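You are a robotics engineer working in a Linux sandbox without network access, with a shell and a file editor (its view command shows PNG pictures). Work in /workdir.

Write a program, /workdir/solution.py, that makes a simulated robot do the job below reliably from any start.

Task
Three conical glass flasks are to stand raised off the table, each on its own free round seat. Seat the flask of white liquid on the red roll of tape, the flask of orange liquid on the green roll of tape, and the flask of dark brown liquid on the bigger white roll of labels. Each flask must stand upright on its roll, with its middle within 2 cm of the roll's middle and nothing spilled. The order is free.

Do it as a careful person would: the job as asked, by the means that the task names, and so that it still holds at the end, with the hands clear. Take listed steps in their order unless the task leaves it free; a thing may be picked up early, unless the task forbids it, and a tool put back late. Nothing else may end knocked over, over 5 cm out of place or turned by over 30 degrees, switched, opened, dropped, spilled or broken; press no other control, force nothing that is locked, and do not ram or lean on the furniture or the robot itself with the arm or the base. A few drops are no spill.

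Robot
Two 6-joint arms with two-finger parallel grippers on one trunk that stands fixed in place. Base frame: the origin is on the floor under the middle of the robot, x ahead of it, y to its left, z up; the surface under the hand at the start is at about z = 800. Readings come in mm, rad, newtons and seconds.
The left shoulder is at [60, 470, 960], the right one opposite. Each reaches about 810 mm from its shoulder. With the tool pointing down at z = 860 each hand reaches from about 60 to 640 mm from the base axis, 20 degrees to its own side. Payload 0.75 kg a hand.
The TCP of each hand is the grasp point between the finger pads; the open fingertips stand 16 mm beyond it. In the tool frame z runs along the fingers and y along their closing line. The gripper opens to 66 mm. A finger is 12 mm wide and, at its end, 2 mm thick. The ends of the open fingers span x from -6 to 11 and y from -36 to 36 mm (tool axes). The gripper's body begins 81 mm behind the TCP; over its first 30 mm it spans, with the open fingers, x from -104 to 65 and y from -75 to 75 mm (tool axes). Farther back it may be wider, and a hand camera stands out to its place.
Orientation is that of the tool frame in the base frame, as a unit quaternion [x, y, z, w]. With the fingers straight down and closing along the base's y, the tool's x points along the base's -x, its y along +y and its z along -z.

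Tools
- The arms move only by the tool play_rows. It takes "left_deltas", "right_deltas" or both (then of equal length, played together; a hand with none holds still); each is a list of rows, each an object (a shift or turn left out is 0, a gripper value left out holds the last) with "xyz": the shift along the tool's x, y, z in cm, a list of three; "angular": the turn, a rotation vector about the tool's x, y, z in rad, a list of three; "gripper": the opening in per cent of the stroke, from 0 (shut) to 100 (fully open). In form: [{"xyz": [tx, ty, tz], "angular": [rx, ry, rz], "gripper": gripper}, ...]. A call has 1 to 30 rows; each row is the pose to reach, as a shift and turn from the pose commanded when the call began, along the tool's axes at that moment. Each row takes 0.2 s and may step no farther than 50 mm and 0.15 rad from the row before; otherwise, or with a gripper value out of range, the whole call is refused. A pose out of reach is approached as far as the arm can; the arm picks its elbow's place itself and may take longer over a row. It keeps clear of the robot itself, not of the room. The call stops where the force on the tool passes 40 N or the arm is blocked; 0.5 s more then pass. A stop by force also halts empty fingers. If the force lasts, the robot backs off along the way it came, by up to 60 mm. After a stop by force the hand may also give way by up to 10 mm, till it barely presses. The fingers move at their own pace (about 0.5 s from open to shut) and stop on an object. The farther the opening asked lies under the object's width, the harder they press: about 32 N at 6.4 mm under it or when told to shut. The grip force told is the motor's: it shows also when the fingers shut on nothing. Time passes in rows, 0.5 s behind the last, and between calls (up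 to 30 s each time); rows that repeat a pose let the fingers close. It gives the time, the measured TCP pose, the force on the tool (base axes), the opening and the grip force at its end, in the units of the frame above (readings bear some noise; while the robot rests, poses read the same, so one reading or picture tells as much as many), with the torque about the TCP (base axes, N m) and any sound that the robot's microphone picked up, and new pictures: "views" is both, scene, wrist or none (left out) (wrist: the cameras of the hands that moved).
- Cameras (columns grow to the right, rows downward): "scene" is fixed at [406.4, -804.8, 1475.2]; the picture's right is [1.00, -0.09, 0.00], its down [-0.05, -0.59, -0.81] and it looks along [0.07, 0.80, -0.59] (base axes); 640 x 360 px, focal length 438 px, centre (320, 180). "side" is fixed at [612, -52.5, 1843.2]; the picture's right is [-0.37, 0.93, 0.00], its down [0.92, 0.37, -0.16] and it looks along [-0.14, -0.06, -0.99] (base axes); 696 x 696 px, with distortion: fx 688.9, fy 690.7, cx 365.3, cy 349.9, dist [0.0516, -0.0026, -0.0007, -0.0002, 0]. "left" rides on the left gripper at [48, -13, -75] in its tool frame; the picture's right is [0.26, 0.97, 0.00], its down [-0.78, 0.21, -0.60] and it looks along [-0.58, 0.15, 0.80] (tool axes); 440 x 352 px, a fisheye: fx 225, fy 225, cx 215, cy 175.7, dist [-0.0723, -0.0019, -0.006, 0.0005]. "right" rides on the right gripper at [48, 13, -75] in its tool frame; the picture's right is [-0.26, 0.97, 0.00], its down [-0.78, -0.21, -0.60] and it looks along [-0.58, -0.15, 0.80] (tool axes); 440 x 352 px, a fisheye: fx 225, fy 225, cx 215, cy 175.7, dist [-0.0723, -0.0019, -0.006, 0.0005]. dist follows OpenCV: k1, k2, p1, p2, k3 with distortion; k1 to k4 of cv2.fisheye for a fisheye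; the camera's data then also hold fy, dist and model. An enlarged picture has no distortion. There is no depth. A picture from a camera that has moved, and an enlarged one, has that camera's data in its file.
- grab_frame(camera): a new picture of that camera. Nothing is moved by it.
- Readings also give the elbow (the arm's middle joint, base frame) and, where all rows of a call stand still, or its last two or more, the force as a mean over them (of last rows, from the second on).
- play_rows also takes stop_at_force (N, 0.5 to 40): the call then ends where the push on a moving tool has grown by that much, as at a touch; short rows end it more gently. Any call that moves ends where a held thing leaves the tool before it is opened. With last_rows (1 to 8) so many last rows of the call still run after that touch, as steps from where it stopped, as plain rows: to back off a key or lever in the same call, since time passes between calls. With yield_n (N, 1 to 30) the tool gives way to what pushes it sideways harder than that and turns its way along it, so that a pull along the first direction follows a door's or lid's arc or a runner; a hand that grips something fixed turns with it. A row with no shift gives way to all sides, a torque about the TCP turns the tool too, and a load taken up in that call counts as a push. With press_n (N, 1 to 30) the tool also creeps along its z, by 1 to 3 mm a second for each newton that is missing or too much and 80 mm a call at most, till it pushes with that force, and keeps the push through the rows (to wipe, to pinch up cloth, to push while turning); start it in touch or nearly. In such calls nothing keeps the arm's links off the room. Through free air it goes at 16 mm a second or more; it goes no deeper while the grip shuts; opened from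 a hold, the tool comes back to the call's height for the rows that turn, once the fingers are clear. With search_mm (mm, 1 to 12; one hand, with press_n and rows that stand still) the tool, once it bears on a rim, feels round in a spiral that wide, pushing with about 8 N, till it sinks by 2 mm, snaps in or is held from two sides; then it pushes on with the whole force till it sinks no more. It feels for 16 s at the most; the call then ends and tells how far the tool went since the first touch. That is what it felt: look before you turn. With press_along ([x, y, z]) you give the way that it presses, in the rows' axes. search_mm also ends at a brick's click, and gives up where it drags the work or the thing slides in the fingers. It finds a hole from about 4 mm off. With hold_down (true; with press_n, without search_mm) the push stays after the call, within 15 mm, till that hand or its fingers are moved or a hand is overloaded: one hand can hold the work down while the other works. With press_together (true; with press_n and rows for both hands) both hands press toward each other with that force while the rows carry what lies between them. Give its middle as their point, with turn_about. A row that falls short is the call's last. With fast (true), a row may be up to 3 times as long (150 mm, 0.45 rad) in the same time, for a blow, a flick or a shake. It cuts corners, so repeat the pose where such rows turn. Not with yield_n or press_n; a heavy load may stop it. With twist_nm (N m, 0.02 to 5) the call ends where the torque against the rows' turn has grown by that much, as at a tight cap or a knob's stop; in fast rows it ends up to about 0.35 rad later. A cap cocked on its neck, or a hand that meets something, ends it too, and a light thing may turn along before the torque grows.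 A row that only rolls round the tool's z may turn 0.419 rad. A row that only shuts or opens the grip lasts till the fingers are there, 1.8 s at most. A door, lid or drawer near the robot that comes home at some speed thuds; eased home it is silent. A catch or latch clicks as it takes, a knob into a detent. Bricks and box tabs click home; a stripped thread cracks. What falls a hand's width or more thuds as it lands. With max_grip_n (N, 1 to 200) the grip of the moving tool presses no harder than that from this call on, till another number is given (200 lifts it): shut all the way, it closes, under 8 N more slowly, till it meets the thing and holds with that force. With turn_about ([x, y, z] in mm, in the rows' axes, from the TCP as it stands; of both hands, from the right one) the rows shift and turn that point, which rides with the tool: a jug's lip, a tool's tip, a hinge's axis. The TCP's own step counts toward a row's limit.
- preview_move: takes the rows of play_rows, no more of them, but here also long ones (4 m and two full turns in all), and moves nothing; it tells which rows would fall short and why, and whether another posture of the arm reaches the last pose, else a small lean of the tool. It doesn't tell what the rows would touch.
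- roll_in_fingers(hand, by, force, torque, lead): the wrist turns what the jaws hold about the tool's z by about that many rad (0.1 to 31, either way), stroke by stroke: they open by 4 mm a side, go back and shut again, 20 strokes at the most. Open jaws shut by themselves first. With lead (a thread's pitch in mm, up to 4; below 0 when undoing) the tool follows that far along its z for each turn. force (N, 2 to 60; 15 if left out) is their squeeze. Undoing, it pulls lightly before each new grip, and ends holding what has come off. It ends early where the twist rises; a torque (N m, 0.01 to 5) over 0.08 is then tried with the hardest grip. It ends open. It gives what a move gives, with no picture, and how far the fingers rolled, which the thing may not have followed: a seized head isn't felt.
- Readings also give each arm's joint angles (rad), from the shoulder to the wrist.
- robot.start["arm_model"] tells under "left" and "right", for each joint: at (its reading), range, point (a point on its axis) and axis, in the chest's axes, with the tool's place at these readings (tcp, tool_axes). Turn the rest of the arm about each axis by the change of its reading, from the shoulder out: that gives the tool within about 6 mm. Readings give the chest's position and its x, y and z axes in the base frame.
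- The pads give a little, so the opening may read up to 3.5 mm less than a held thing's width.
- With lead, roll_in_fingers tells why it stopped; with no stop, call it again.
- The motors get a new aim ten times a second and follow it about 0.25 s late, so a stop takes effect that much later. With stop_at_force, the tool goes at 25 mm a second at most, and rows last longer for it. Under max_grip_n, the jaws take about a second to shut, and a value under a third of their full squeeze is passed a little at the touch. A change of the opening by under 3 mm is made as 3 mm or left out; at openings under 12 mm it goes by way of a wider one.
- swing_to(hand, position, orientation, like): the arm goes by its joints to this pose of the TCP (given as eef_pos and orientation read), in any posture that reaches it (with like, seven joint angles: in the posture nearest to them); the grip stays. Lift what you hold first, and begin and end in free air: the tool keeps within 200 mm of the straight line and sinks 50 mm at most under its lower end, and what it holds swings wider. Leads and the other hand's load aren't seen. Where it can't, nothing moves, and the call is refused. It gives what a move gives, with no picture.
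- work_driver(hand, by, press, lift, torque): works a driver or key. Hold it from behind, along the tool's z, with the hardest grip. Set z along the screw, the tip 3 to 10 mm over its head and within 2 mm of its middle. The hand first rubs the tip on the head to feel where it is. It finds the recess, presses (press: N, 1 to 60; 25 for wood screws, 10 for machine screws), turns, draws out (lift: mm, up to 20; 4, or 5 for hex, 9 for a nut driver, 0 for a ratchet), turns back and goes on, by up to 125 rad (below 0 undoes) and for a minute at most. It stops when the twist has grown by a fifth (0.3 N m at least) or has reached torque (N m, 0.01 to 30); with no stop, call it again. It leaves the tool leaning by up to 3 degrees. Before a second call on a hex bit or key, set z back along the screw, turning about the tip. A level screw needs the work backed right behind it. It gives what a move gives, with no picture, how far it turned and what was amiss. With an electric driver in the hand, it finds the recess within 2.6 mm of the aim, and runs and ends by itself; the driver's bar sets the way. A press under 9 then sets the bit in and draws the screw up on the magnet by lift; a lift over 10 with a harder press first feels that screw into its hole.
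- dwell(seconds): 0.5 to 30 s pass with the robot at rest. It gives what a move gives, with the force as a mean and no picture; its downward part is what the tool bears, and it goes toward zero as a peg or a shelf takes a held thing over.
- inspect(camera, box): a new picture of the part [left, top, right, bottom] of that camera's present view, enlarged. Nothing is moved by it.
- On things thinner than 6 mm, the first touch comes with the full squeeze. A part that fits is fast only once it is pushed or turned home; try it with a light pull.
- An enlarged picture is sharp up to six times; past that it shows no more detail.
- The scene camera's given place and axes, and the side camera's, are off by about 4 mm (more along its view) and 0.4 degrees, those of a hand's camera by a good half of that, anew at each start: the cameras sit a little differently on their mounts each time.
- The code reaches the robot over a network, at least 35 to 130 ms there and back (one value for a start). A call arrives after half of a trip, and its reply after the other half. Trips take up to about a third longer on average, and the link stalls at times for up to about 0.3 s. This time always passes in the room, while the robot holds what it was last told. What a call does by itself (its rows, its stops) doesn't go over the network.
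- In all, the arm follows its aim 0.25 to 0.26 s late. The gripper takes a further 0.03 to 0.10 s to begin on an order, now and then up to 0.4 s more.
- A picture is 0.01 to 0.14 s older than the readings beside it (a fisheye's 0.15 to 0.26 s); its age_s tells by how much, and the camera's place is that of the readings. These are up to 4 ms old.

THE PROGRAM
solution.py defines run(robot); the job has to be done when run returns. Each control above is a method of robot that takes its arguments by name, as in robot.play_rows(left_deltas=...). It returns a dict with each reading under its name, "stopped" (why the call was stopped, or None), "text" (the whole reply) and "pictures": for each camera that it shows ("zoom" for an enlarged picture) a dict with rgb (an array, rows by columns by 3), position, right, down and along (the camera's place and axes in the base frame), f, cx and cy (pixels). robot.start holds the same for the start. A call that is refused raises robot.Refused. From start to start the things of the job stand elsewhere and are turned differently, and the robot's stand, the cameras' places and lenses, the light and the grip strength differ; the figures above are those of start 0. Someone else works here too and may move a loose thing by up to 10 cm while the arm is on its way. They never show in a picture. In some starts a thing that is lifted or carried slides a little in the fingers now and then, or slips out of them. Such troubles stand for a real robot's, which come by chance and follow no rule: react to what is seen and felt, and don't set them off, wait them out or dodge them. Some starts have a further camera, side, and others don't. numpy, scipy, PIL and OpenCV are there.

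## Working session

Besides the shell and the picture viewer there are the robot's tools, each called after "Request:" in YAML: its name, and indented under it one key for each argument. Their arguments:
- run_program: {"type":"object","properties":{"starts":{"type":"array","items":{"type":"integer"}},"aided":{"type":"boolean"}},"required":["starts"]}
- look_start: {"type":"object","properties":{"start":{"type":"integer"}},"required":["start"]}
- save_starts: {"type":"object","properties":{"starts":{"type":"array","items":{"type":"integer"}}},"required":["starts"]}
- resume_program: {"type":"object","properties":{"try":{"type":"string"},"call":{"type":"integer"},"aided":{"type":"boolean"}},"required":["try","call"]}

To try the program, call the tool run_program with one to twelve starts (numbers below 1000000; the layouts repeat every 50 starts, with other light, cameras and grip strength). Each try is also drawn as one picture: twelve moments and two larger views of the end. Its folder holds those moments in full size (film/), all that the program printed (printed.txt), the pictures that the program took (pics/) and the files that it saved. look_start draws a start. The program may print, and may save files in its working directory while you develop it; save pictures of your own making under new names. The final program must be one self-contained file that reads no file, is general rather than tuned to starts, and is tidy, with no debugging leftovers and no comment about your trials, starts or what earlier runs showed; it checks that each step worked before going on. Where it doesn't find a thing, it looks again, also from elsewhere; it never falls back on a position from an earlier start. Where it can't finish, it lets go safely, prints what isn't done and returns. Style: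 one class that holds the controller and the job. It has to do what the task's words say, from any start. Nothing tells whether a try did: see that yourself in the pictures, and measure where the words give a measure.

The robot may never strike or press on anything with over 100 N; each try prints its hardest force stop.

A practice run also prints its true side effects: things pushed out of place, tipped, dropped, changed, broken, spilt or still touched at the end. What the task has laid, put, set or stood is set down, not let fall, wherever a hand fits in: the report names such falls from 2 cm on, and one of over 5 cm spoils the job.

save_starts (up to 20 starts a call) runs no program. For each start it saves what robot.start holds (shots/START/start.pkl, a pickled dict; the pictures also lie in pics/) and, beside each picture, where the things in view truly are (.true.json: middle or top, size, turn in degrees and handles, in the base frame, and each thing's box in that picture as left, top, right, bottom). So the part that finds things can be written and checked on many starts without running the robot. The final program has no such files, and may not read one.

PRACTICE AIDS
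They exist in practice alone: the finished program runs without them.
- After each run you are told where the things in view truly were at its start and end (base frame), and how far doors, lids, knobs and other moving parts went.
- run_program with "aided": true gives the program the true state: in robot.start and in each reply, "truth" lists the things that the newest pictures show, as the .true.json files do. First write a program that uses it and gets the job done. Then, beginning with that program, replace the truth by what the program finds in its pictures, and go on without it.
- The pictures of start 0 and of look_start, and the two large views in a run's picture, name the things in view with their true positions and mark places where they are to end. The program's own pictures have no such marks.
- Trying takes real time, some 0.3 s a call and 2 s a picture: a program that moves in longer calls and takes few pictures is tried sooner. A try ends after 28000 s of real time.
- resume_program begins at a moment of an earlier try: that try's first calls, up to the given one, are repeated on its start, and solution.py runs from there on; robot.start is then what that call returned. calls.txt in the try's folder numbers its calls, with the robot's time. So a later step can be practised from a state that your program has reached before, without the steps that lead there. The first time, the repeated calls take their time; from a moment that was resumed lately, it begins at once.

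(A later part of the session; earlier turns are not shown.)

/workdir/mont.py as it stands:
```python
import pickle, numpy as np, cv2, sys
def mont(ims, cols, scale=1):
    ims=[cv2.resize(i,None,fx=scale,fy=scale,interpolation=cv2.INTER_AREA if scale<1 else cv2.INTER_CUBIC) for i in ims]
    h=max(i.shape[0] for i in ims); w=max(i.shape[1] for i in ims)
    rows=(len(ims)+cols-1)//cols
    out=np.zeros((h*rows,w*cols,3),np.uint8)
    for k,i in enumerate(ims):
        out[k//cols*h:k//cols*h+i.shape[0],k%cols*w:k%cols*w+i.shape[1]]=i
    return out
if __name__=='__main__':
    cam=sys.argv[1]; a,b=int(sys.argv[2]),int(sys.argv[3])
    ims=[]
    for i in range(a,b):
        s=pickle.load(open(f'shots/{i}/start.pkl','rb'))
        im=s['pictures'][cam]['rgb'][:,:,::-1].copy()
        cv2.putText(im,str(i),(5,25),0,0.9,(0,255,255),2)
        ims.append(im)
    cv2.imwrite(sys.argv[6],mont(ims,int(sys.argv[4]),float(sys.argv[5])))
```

View /workdir/tmp/a.png

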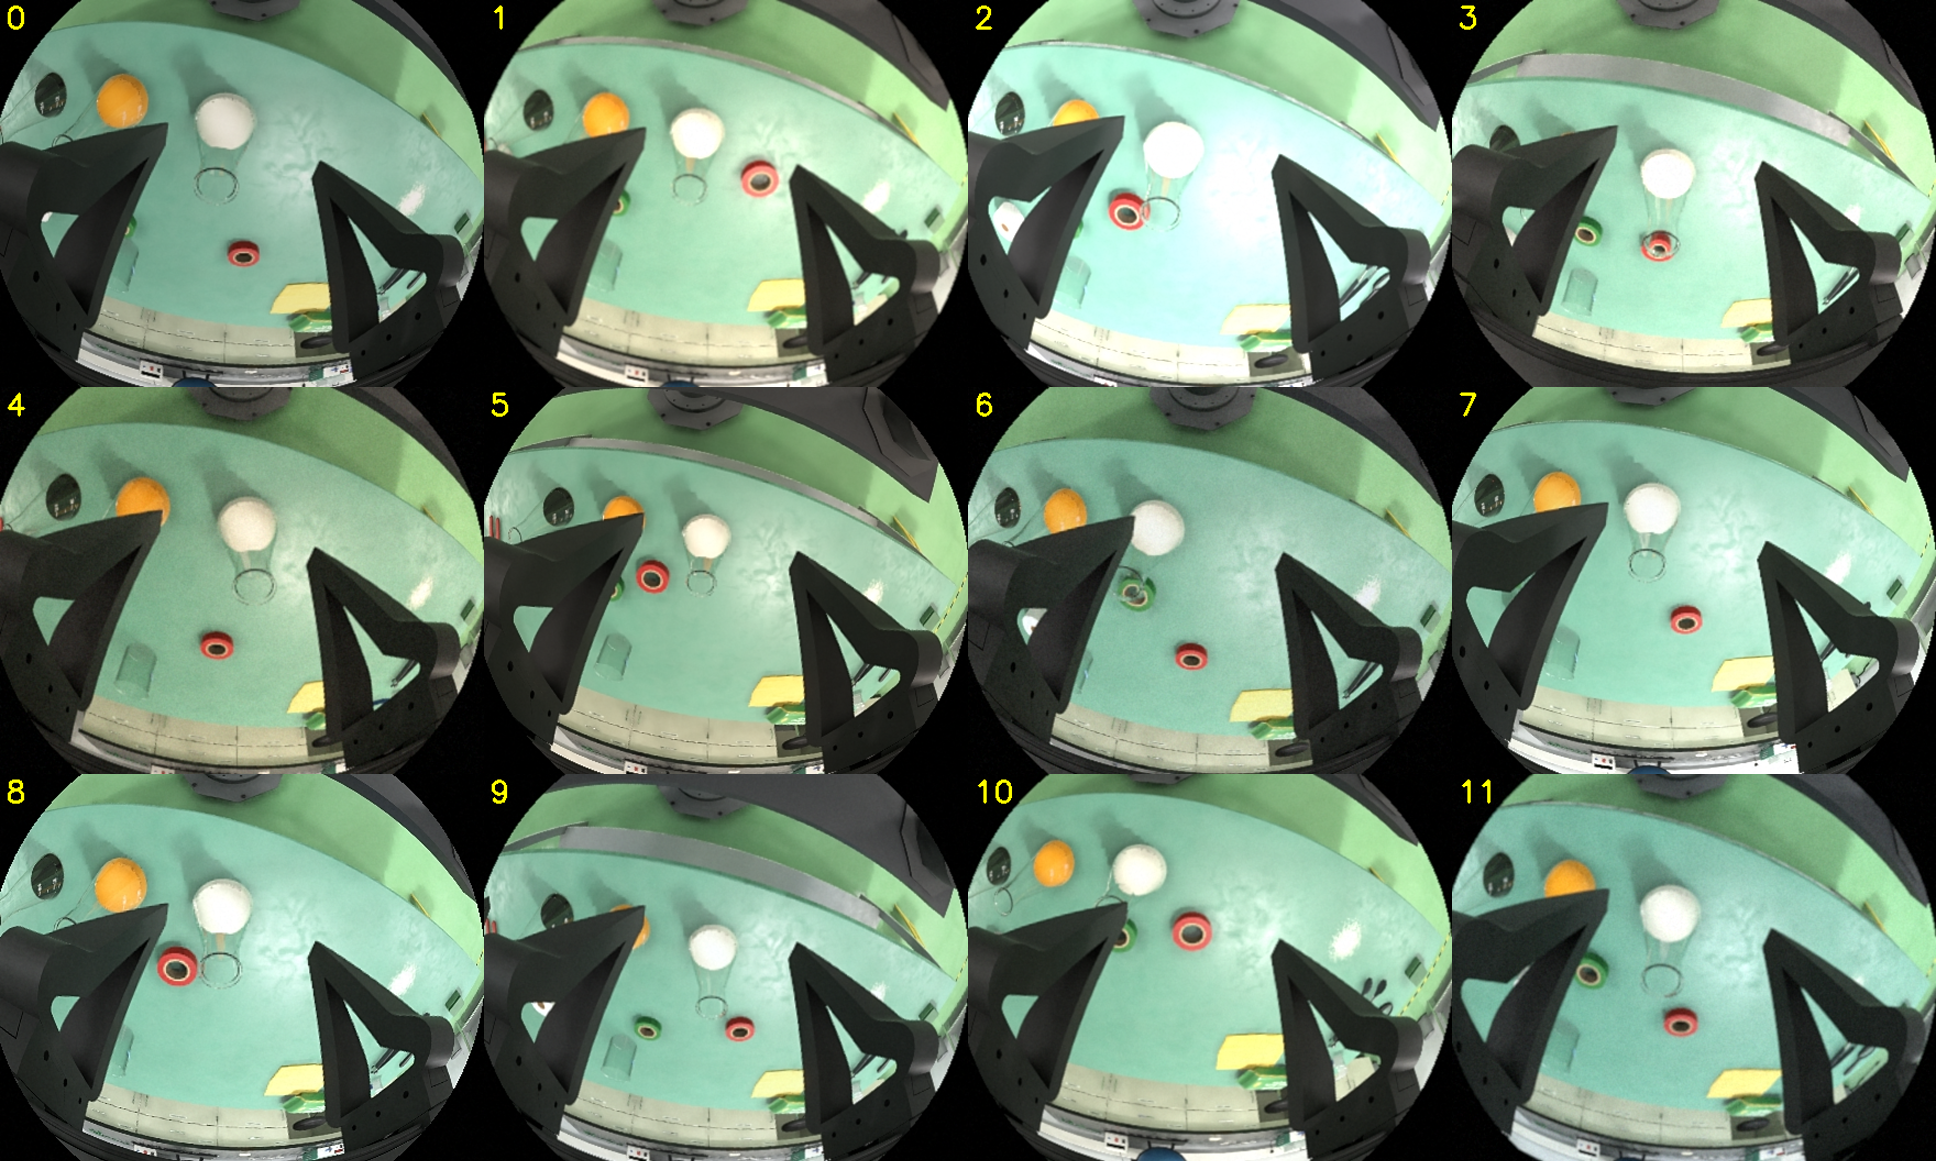

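View /workdir/tmp/b.png

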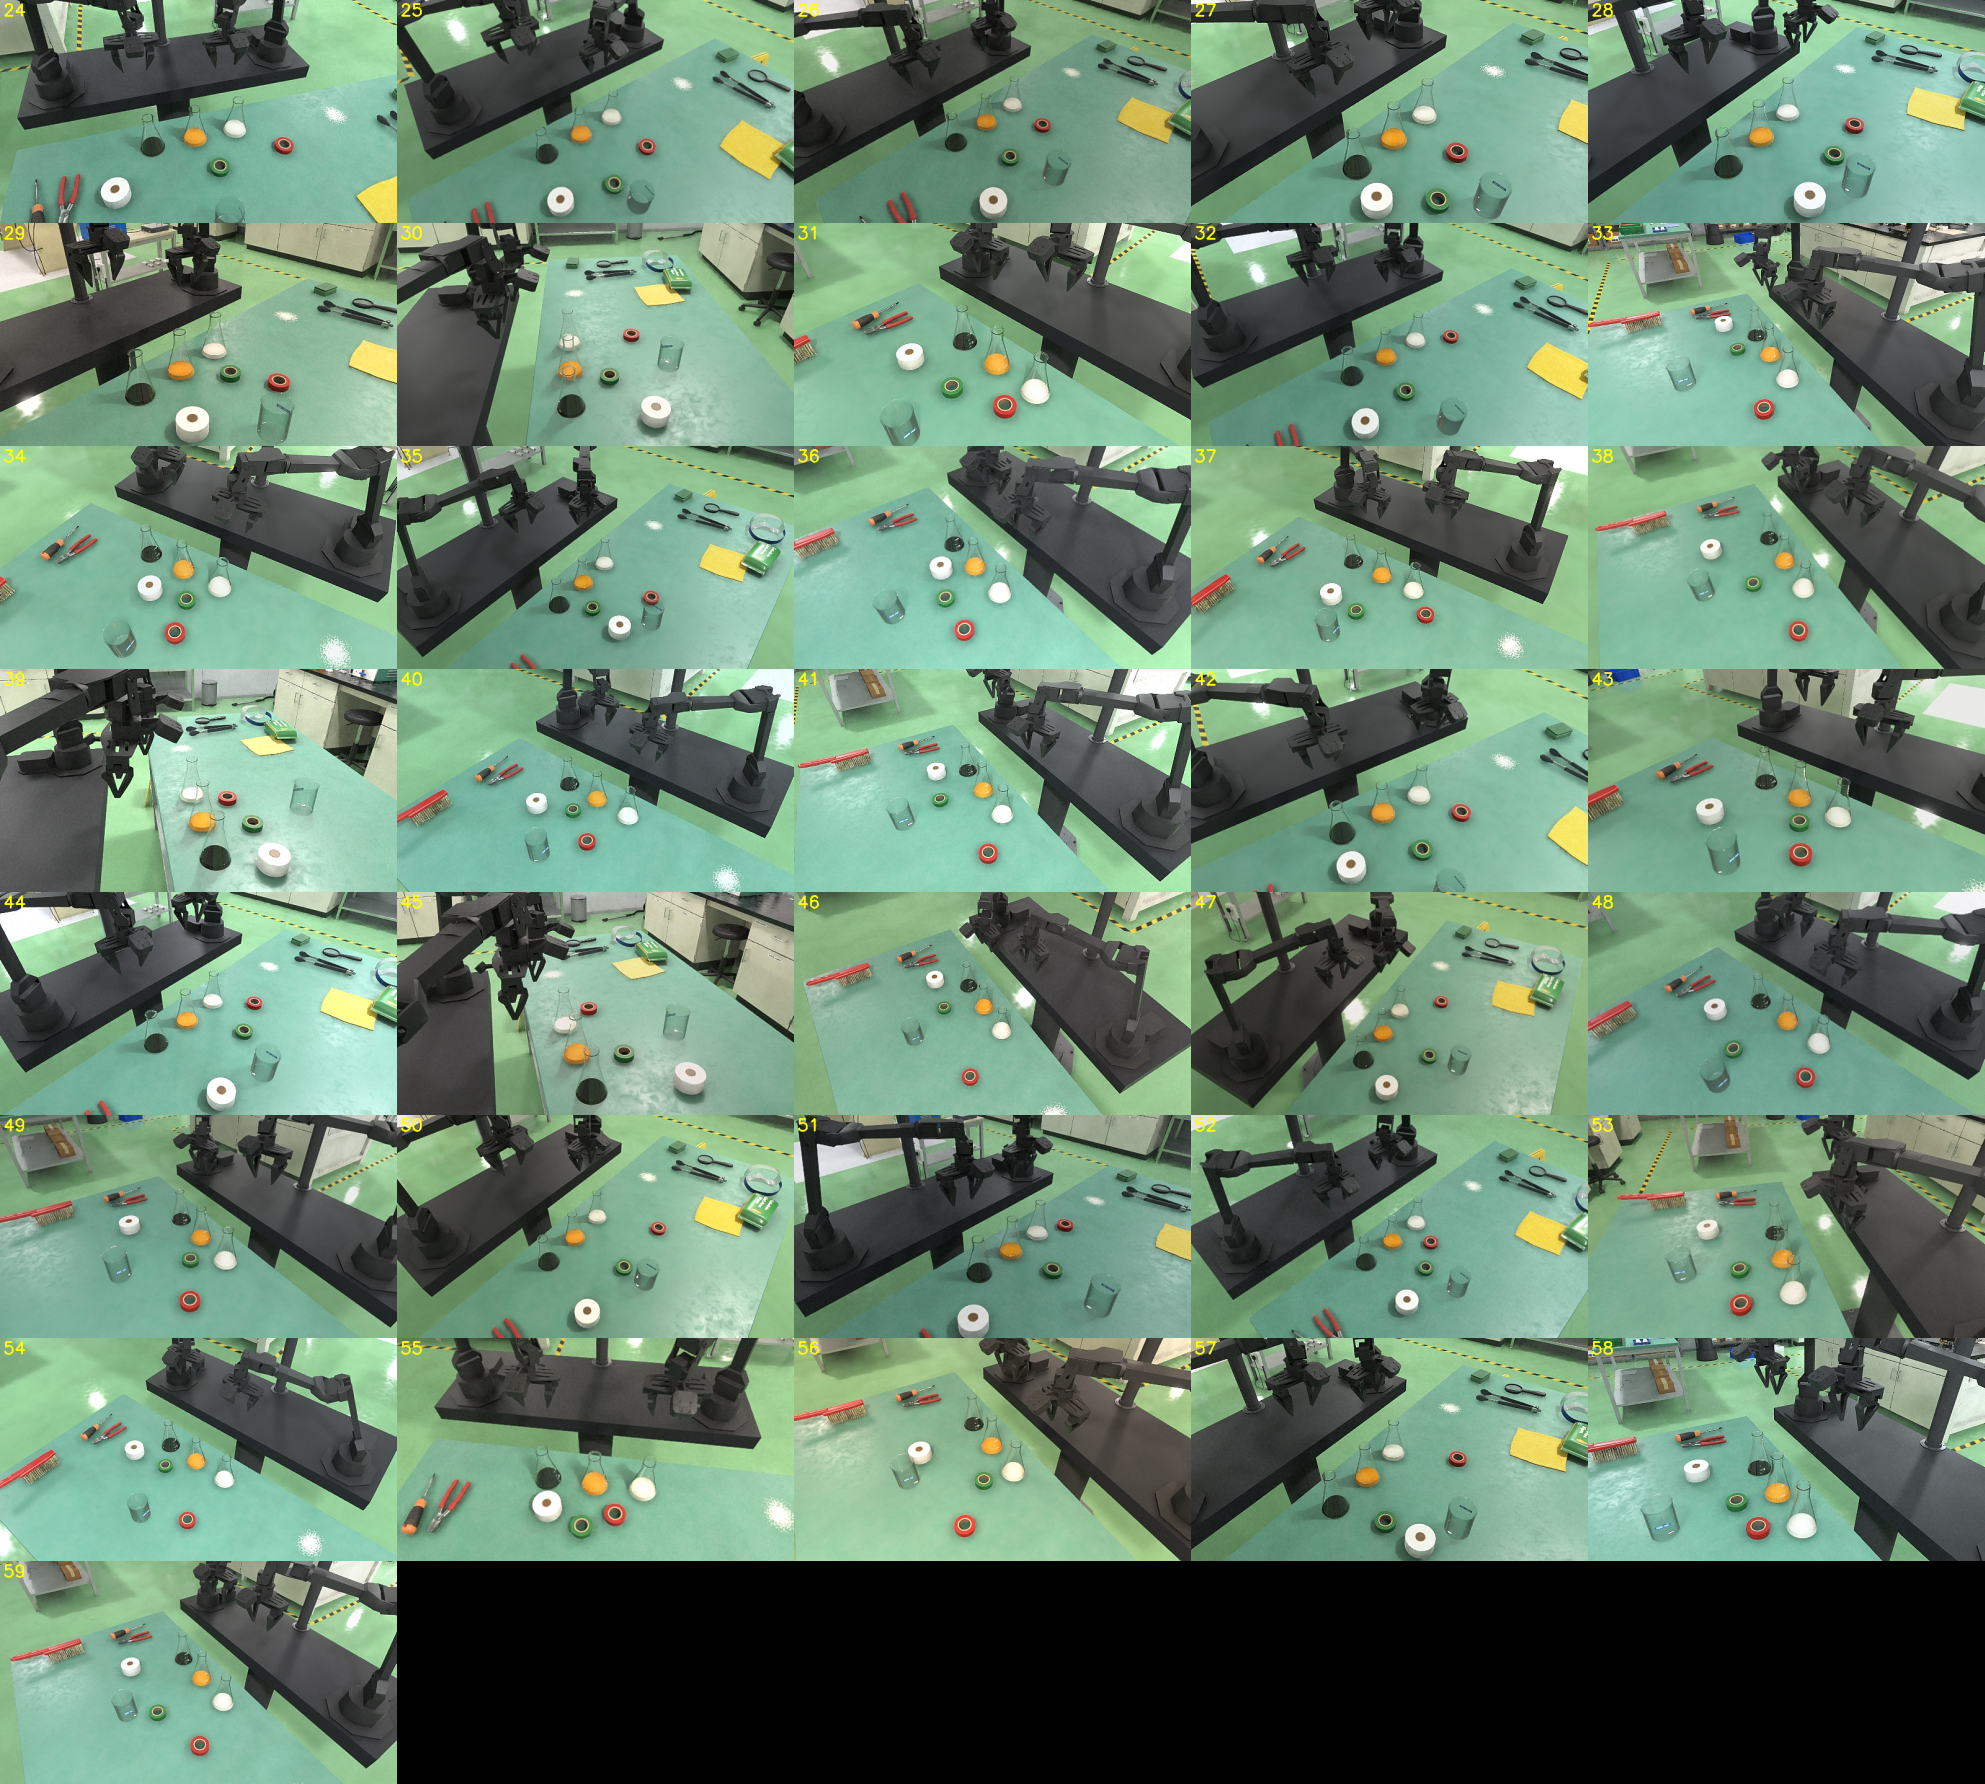

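View /workdir/tmp/d.png

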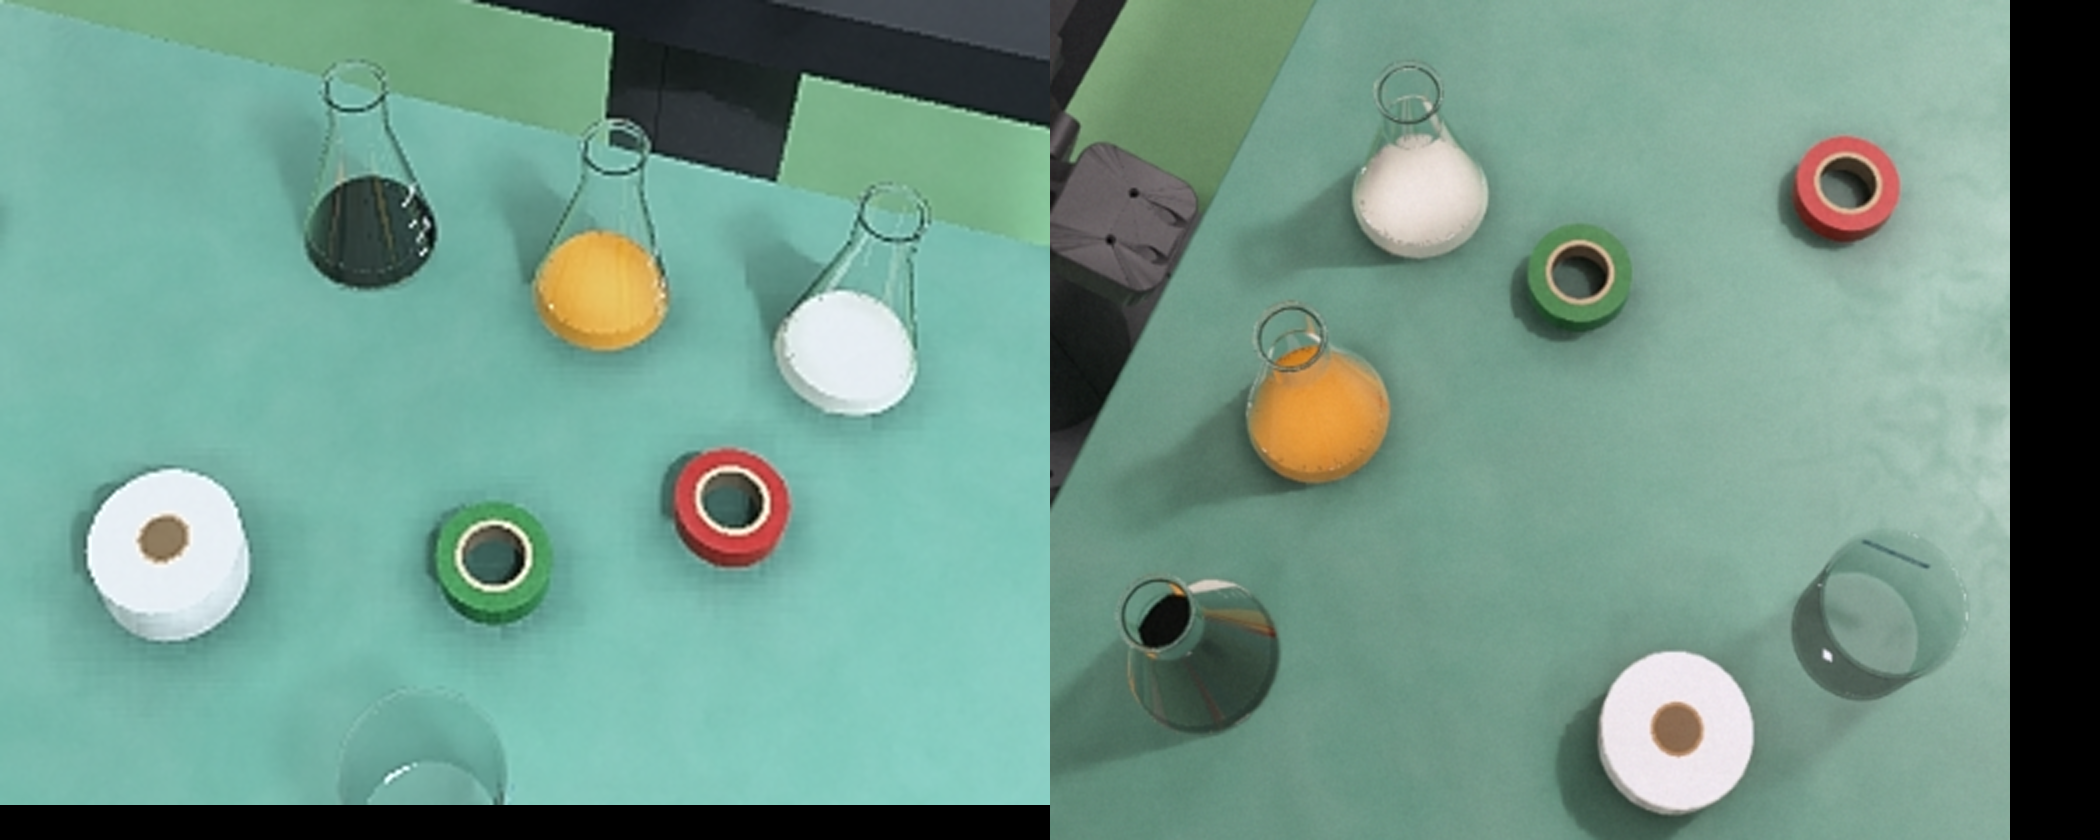

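```bash
cd /workdir; cat > kin.py <<'E'
import numpy as np
from scipy.spatial.transform import Rotation as Rot
def rot(v): return Rot.from_rotvec(v).as_matrix()
class Arm:
    def __init__(s, model, chest):
        s.at=np.array(model['at']); s.range=np.array(model['range'])
        s.pt=np.array(model['point'])+chest; s.ax=np.array(model['axis'])
        s.tcp=np.array(model['tcp'])+chest; s.R=Rot.from_matrix(np.array(model['tool_axes']).T).as_matrix()
        s.pt,s.ax,s.tcp,s.R=s.chain(np.zeros(7)); s.at=np.zeros(7)
    def chain(s,q):
        R=np.eye(3); t=np.zeros(3); pts=[];axs=[]
        for i in range(7):
            pts.append(R@s.pt[i]+t); axs.append(R@s.ax[i])
            Ri=rot(s.ax[i]*(q[i]-s.at[i]))
            t=t+R@(s.pt[i]-Ri@s.pt[i]); R=R@Ri
        return np.array(pts),np.array(axs),R@s.tcp+t,R@s.R
if __name__=='__main__':
    import pickle
    np.set_printoptions(precision=3,suppress=True)
    for st in (0,13):
      s=pickle.load(open(f'shots/{st}/start.pkl','rb'))
      for h in ('left','right'):
        a=Arm(s['arm_model'][h],np.array(s['chest position']))
        print(h);print(np.c_[a.pt,a.ax]);print(a.tcp);print(a.R)
E
python3 kin.py
```

```text
left
[[  60.1    470.     911.9      0.       0.      -1.   ]
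 [  60.1    470.     960.       0.       1.       0.   ]
 [  60.1    470.     960.       0.       0.       0.   ]
 [ 119.66   470.02  1260.014    0.       1.       0.   ]
 [ 119.676  469.996 1459.982   -0.      -0.      -1.   ]
 [ 119.691  469.955 1560.006    0.       1.      -0.   ]
 [ 119.72   470.083 1664.718   -0.      -0.      -1.   ]]
[ 119.634  470.089 1759.728]
[[ 1.     0.001 -0.001]
 [-0.001  1.     0.   ]
 [ 0.001 -0.     1.   ]]
right
[[  60.1   -470.     912.       0.       0.       1.   ]
 [  60.1   -470.     960.      -0.       1.       0.   ]
 [  60.1   -470.     960.       0.       0.       0.   ]
 [ 119.627 -470.    1259.973   -0.       1.      -0.   ]
 [ 119.597 -469.952 1459.964   -0.       0.       1.   ]
 [ 119.532 -469.999 1559.962   -0.       1.      -0.   ]
 [ 119.498 -469.966 1664.768   -0.       0.       1.   ]]
[ 119.361 -469.905 1759.771]
[[ 1.    -0.001 -0.001]
 [ 0.001  1.     0.   ]
 [ 0.001 -0.     1.   ]]
left
[[  60.1    470.1    912.       0.       0.      -1.   ]
 [  60.1    470.1    960.1      0.       1.       0.   ]
 [  60.1    470.1    960.1      0.       0.       0.   ]
 [ 119.668  470.131 1260.09     0.       1.       0.   ]
 [ 119.692  470.064 1460.087   -0.      -0.      -1.   ]
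 [ 119.659  470.111 1560.149    0.       1.       0.   ]
 [ 119.771  470.092 1664.925   -0.       0.      -1.   ]]
[ 119.646  470.095 1759.887]
[[ 1.     0.001 -0.001]
 [-0.001  1.    -0.   ]
 [ 0.001  0.     1.   ]]
right
[[  60.1   -469.9    912.1      0.       0.       1.   ]
 [  60.1   -469.9    960.1     -0.       1.       0.   ]
 [  60.1   -469.9    960.1      0.       0.       0.   ]
 [ 119.629 -469.899 1260.094   -0.       1.       0.   ]
 [ 119.562 -469.913 1460.084   -0.      -0.       1.   ]
 [ 119.586 -469.888 1560.105   -0.       1.       0.   ]
 [ 119.511 -469.897 1664.909   -0.       0.       1.   ]]
[ 119.41  -469.915 1759.912]
[[ 1.    -0.001 -0.001]
 [ 0.001  1.     0.   ]
 [ 0.001 -0.     1.   ]]
```

```bash
cd /workdir; cat > base.py <<'E'
import numpy as np, pickle
from scipy.spatial.transform import Rotation as Rot
np.set_printoptions(precision=1,suppress=True,linewidth=200)
def grip_axes(az,pitch,top=True):
    az,pitch=np.radians(az),np.radians(pitch)
    z=np.array([np.cos(pitch)*np.cos(az),np.cos(pitch)*np.sin(az),-np.sin(pitch)])
    x=np.array([np.sin(pitch)*np.cos(az),np.sin(pitch)*np.sin(az),np.cos(pitch)])*(1 if top else -1)
    return np.c_[x,np.cross(z,x),z]
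class B:
    def __init__(s,robot):
        s.r=robot; s.last=robot.start; s.cmd={h:s.pose(h) for h in('left','right')}; s.log=[]
    def pose(s,h): return np.array(s.last[h+'_eef_pos']),Rot.from_quat(s.last[h+'_orientation']).as_matrix()
    def note(s,tag,h,rep):
        s.last=rep; p,R=s.pose(h); c,Rc=s.cmd[h]
        print(tag,'t',rep['clock'],'pos',p,'d',p-c,'dr',np.degrees(Rot.from_matrix(R@Rc.T).as_rotvec()),'F',rep[h+'_wrist_force'],'T',rep[h+'_wrist_torque'],'w',rep[h+'_gripper_width'],rep[h+'_grip_force'],'q',np.degrees(rep[h+'_joint angles']).round(),rep['stopped'])
        s.log.append((tag,h,rep))
    def swing(s,h,p,R,like=None,tag='swing'):
        kw={} if like is None else {'like':like}
        rep=s.r.swing_to(hand=h,position=list(map(float,p)),orientation=Rot.from_matrix(R).as_quat().tolist(),**kw)
        s.cmd[h]=(np.array(p,float),R); s.note(tag,h,rep)
    def move(s,h,p,R=None,grip=None,step=20,hold=1,tag='move',**kw):
        c,Rc=s.cmd[h]; R=Rc if R is None else R
        d=Rc.T@(np.array(p)-c); w=Rot.from_matrix(Rc.T@R).as_rotvec()
        n=int(max(1,np.ceil(np.linalg.norm(d)/step),np.ceil(np.linalg.norm(w)/0.08)))
        n=min(n,30-hold)
        rows=[dict(xyz=(d*min(1,k/n)/10).tolist(),angular=(w*min(1,k/n)).tolist()) for k in range(1,n+1+hold)]
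        if grip is not None:
            for r in rows: r['gripper']=grip
        rep=s.r.play_rows(**{h+'_deltas':rows},**kw)
        s.cmd[h]=(np.array(p,float),R); s.note(tag,h,rep)
    def grab(s,c,tag=''):
        rep=s.r.grab_frame(camera=c); s.log.append((tag,c,rep)); return rep
    def save(s): pickle.dump(s.log,open('log.pkl','wb'))
E
cat base.py > solution.py; cat >> solution.py <<'E'
def run(robot):
    b=B(robot)
    th=robot.start['truth']; print(th)
    th=th['things'] if isinstance(th,dict) else th
    fl=sorted([t for t in th if t['name']=='conical flask'],key=lambda t:t['centre'][1])
    down=grip_axes(0,90,False)
    b.swing('left',[330,480,1130],down)
    for t in fl[:2]:
        pic=robot.start['pictures']['scene']
        v=np.array(t['centre'])-pic['position']; u=pic['cx']+pic['f']*(v@pic['right'])/(v@pic['along']); w=pic['cy']+pic['f']*(v@pic['down'])/(v@pic['along'])
        rep=robot.inspect(camera='scene',box=[int(u-55),int(w-55),int(u+55),int(w+55)]); b.log.append(('zoom','scene',rep))
    o=np.array(fl[1]['centre']); o[2]=928
    R=grip_axes(10,30)
    b.swing('right',o-R[:,2]*130+[0,0,40],R)
    b.grab('right');b.grab('scene')
    for d in (130,80,40,0):
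        b.move('right',o-R[:,2]*d,R,tag=f'd{d}'); b.grab('right')
    b.grab('scene'); b.grab('side')
    b.save()
E
```

```text
(no output)
```

Request:
run_program:
  starts: [2]
  aided: true

```text
start 2: the program ran to its end; ended at 10 s after 16 calls; force stops 0; side effects: none; picture: runs/004_start2/film.png
truly, at the start (base frame, mm): conical flask middle [420.0, 150.0, 872.0], turned 180.0 degrees; insulating tape middle [541.0, 105.0, 809.0], turned -140.0 degrees; conical flask middle [420.0, 0.0, 872.0], turned 180.0 degrees; insulating tape middle [610.0, -10.0, 809.0], turned -7.0 degrees; conical flask middle [420.0, -150.0, 872.0], turned 180.0 degrees; label roll middle [661.0, -175.0, 820.0], turned 156.0 degrees; pliers middle [550.0, -428.0, 808.0], turned -5.0 degrees; cross screwdriver middle [550.0, -500.0, 815.0], turned -170.0 degrees
truly, at the end (base frame, mm): conical flask middle [420.0, 150.0, 872.0], turned 180.0 degrees; insulating tape middle [541.0, 105.0, 809.0], turned -140.0 degrees; conical flask middle [420.0, 0.0, 872.0], turned 180.0 degrees; insulating tape middle [610.0, -10.0, 809.0], turned -7.0 degrees; conical flask middle [420.0, -150.0, 872.0], turned 180.0 degrees; label roll middle [661.0, -175.0, 820.0], turned 156.0 degrees; glass beaker middle [750.0, 0.0, 850.0], turned 180.0 degrees
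[{'name': 'conical flask', 'centre': [420.0, 150.0, 872.0], 'size': [84.0, 84.0, 145.0], 'yaw': 180.0, 'tilt': 0, 'foot_top_z': [800.0, 945.0]}, {'name': 'insulating tape', 'centre': [541.0, 105.0, 809.0], 'size': [62.0, 62.0, 19.0], 'yaw': -140.0, 'tilt': 0, 'foot_top_z': [800.0, 819.0]}, {'name': 'conical flask', 'centre': [420.0, 0.0, 872.0], 'size': [84.0, 84.0, 145.0], 'yaw': 180.0, 'tilt': 0, 'foot_top_z': [800.0, 945.0]}, {'name': 'insulating tape', 'centre': [610.0, -10.0, 809.0], 'size': [62.0, 62.0, 19.0], 'yaw': -7.0, 'tilt': 0, 'foot_top_z': [800.0, 819.0]}, {'name': 'conical flask', 'centre': [420.0, -150.0, 872.0], 'size': [84.0, 84.0, 145.0], 'yaw': 180.0, 'tilt': 0, 'foot_top_z': [800.0, 945.0]}, {'name': 'label roll', 'centre': [661.0, -175.0, 820.0], 'size': [80.0, 80.0, 40.0], 'yaw': 156.0, 'tilt': 0, 'foot_top_z': [800.0, 840.0]}, {'name': 'pliers', 'centre': [550.0, -428.0, 808.0], 'size': [173.0, 40.0, 16.0], 'yaw': -5.0, 'tilt': 1, 'foot_top_z': [798.0, 817.0], 'handles': [[510.0, -417.0, 807.0]]}, {'name': 'cross screwdriver', 'centre': [550.0, -500.0, 815.0], 'size': [204.0, 34.0, 31.0], 'yaw': -170.0, 'tilt': 0, 'foot_top_z': [800.0, 831.0], 'handles': [[605.0, -490.0, 815.0]]}]
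swing t 1.8 pos [ 335.8  479.5 1123.4] d [ 5.8 -0.5 -6.6] dr [-0.   1.1  0.1] F [13.3, -0.1, 8.3] T [0.02, -0.33, 0.03] w 65.9 0.0 q [ -2. -14.   0.  93.   0. 102.  -2.] None
swing t 4.2 pos [ 310.   -21.5 1030.4] d [ 0.9 -2.  -2.6] dr [ 0.1  0.7 -0.8] F [1.1, -0.3, 4.8] T [-0.16, 0.04, -0.33] w 65.9 0.1 q [ 79.  17.   0.  92. -65.  63. -83.] None
d130 t 5.5 pos [309.4 -21.1 991.5] d [ 0.3 -1.6 -1.5] dr [-0.3  0.6 -0.5] F [0.5, 1.1, 5.7] T [-0.14, 0.03, -0.3] w 65.9 0.1 q [ 79.  20.   0.  96. -68.  61. -76.] None
d80 t 6.9 pos [349.7 -14.5 962.3] d [-2.1 -2.5 -5.7] dr [-0.9  0.6 -0. ] F [-5.9, -14.0, 2.2] T [-0.12, 0.02, -0.31] w 65.9 0.1 q [ 74.  25.   0.  94. -70.  56. -76.] None
d40 t 8.3 pos [382.3  -8.1 940.6] d [-3.6 -2.1 -7.4] dr [-0.9  0.7 -0.1] F [-6.4, -13.0, 2.9] T [-0.12, 0.03, -0.31] w 65.9 0.0 q [ 70.  30.   0.  90. -72.  52. -75.] None
d0 t 9.5 pos [416.8  -2.3 920.2] d [-3.2 -2.3 -7.8] dr [-0.7  0.8 -0.3] F [-8.6, -13.5, 2.7] T [-0.04, 0.02, -0.37] w 65.9 0.1 q [ 67.  34.   0.  86. -74.  49. -76.] None
```

```bash
cd /workdir; ls runs/004_start2 runs/004_start2/pics; cat > m2.py <<'E'
import sys,glob,cv2
from mont import mont
# usage: m2.py out cols scale files...
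ims=[]
for f in sys.argv[4:]:
    im=cv2.imread(f); cv2.putText(im,f.split('/')[-1][:-4],(3,14),0,0.45,(0,255,255),1); ims.append(im)
cv2.imwrite(sys.argv[1],mont(ims,int(sys.argv[2]),float(sys.argv[3])))
E
python3 m2.py tmp/a.png 3 1.3 runs/004_start2/pics/*right.png;  python3 m2.py tmp/b.png 2 1 runs/004_start2/pics/*zoom*.png $(ls runs/004_start2/pics/*scene.png | tail -1) $(ls runs/004_start2/pics/*side.png | tail -1)
```

```text
runs/004_start2:
calls.txt
film
film.png
log.pkl
pics
printed.txt
solution.py

runs/004_start2/pics:
000_left.json
000_left.png
000_right.json
000_right.png
000_scene.json
000_scene.png
000_side.json
000_side.png
002_zoom.json
002_zoom.png
003_zoom.json
003_zoom.png
005_right.json
005_right.png
006_scene.json
006_scene.png
008_right.json
008_right.png
010_right.json
010_right.png
012_right.json
012_right.png
015_right.json
015_right.png
016_scene.json
016_scene.png
017_side.json
017_side.png
```

View /workdir/tmp/a.png

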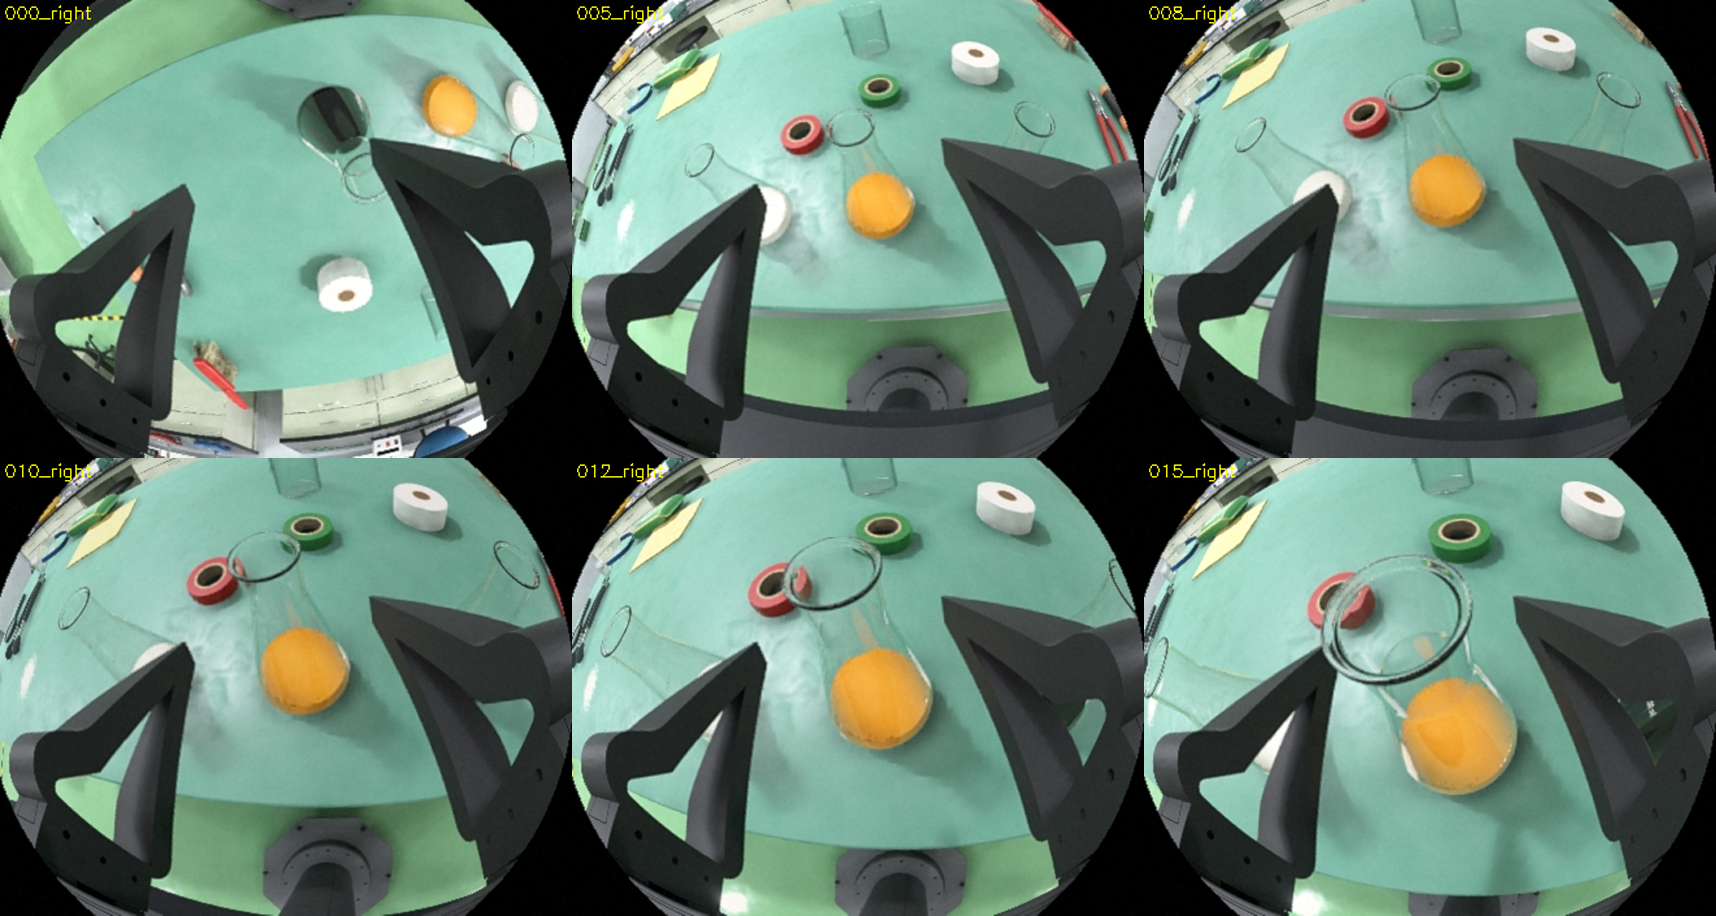

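View /workdir/tmp/b.png

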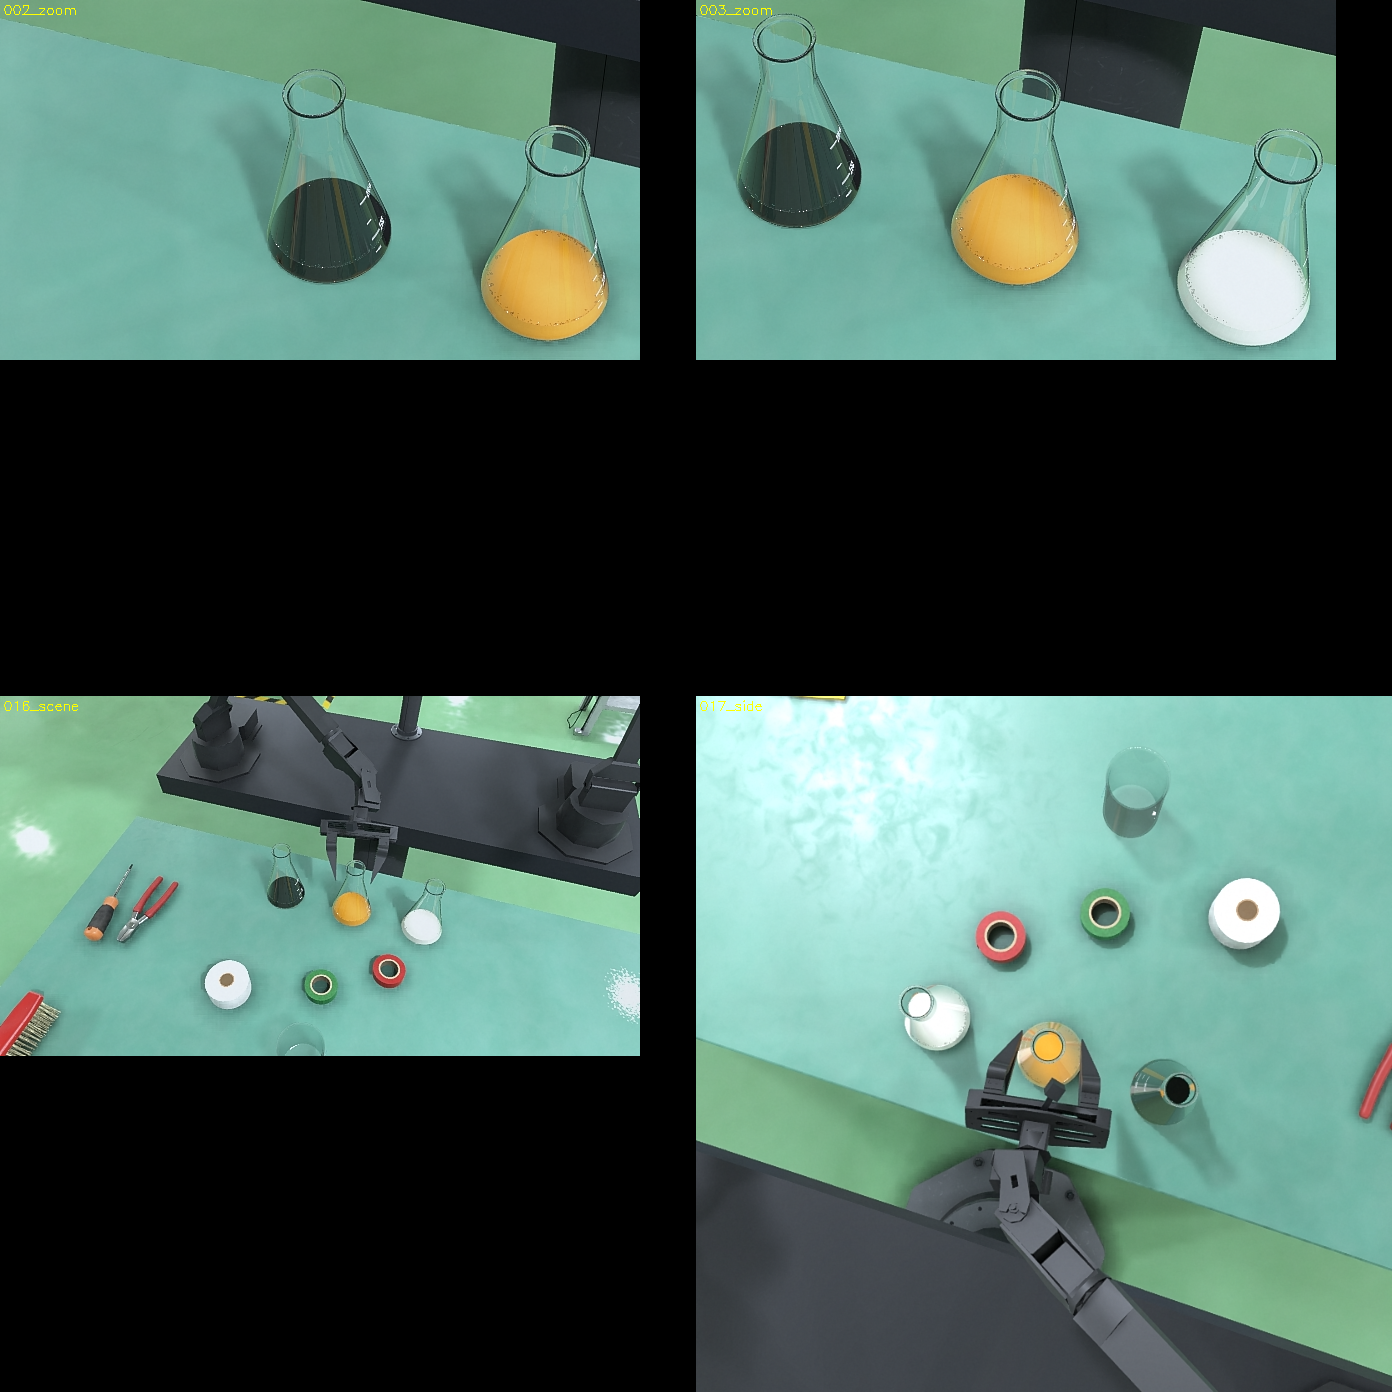

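```bash
cd /workdir; cat base.py > solution.py; cat >> solution.py <<'E'
def run(robot):
    b=B(robot)
    th=robot.start['truth']
    fl=sorted([t for t in th if t['name']=='conical flask'],key=lambda t:t['centre'][1])
    lab=[t for t in th if t['name']=='label roll'][0]
    down=grip_axes(0,90,False)
    b.swing('left',[330,480,1130],down)
    o=np.array(fl[0]['centre']); o[2]=930
    R=grip_axes(40,30,False)
    p=o-np.array([np.cos(.7),np.sin(.7),0])*90
    b.swing('right',p+[0,0,90],R)
    b.move('right',p-[0,0,5],R)
    b.grab('right')
    rep=robot.inspect(camera='right',box=[120,120,320,350]); b.log.append(('zoom','right',rep))
    b.move('right',p+[-20,-20,120],R)
    R=grip_axes(5,30)
    b.swing('right',o-R[:,2]*100+[0,0,30],R)
    for d in (100,50,0):
        b.move('right',o-R[:,2]*d+[0,0,5],R,tag=f'd{d}'); b.grab('right')
    b.move('right',o+[0,0,5],R,grip=0,hold=5,tag='close'); b.grab('right')
    b.move('right',o+[0,0,70],R,tag='lift',step=10); b.grab('right'); b.grab('scene')
    g=np.array(lab['centre']); g[2]=935+40
    for d in (120,80,40,0):
        b.move('right',g+[-d,0,30],R,tag=f'c{d}',step=15); b.grab('right')
    for z in (20,12,8,4,0,-4,-8,-12):
        b.move('right',g+[0,0,z],R,tag=f'z{z}',step=4,hold=2)
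    b.grab('right'); b.grab('scene')
    b.move('right',g+[0,0,-12],R,grip=100,hold=5,tag='open'); b.grab('right')
    b.move('right',g-R[:,2]*80,R,tag='back'); b.grab('right'); b.grab('scene')
    for tag,c,rep in b.log:
        if rep.get('truth'): print(tag,c,[(t['centre'],t['tilt']) for t in rep['truth'] if t['name']=='conical flask' and t['centre'][1]<-60])
    b.save()
E
```

```text
(no output)
```

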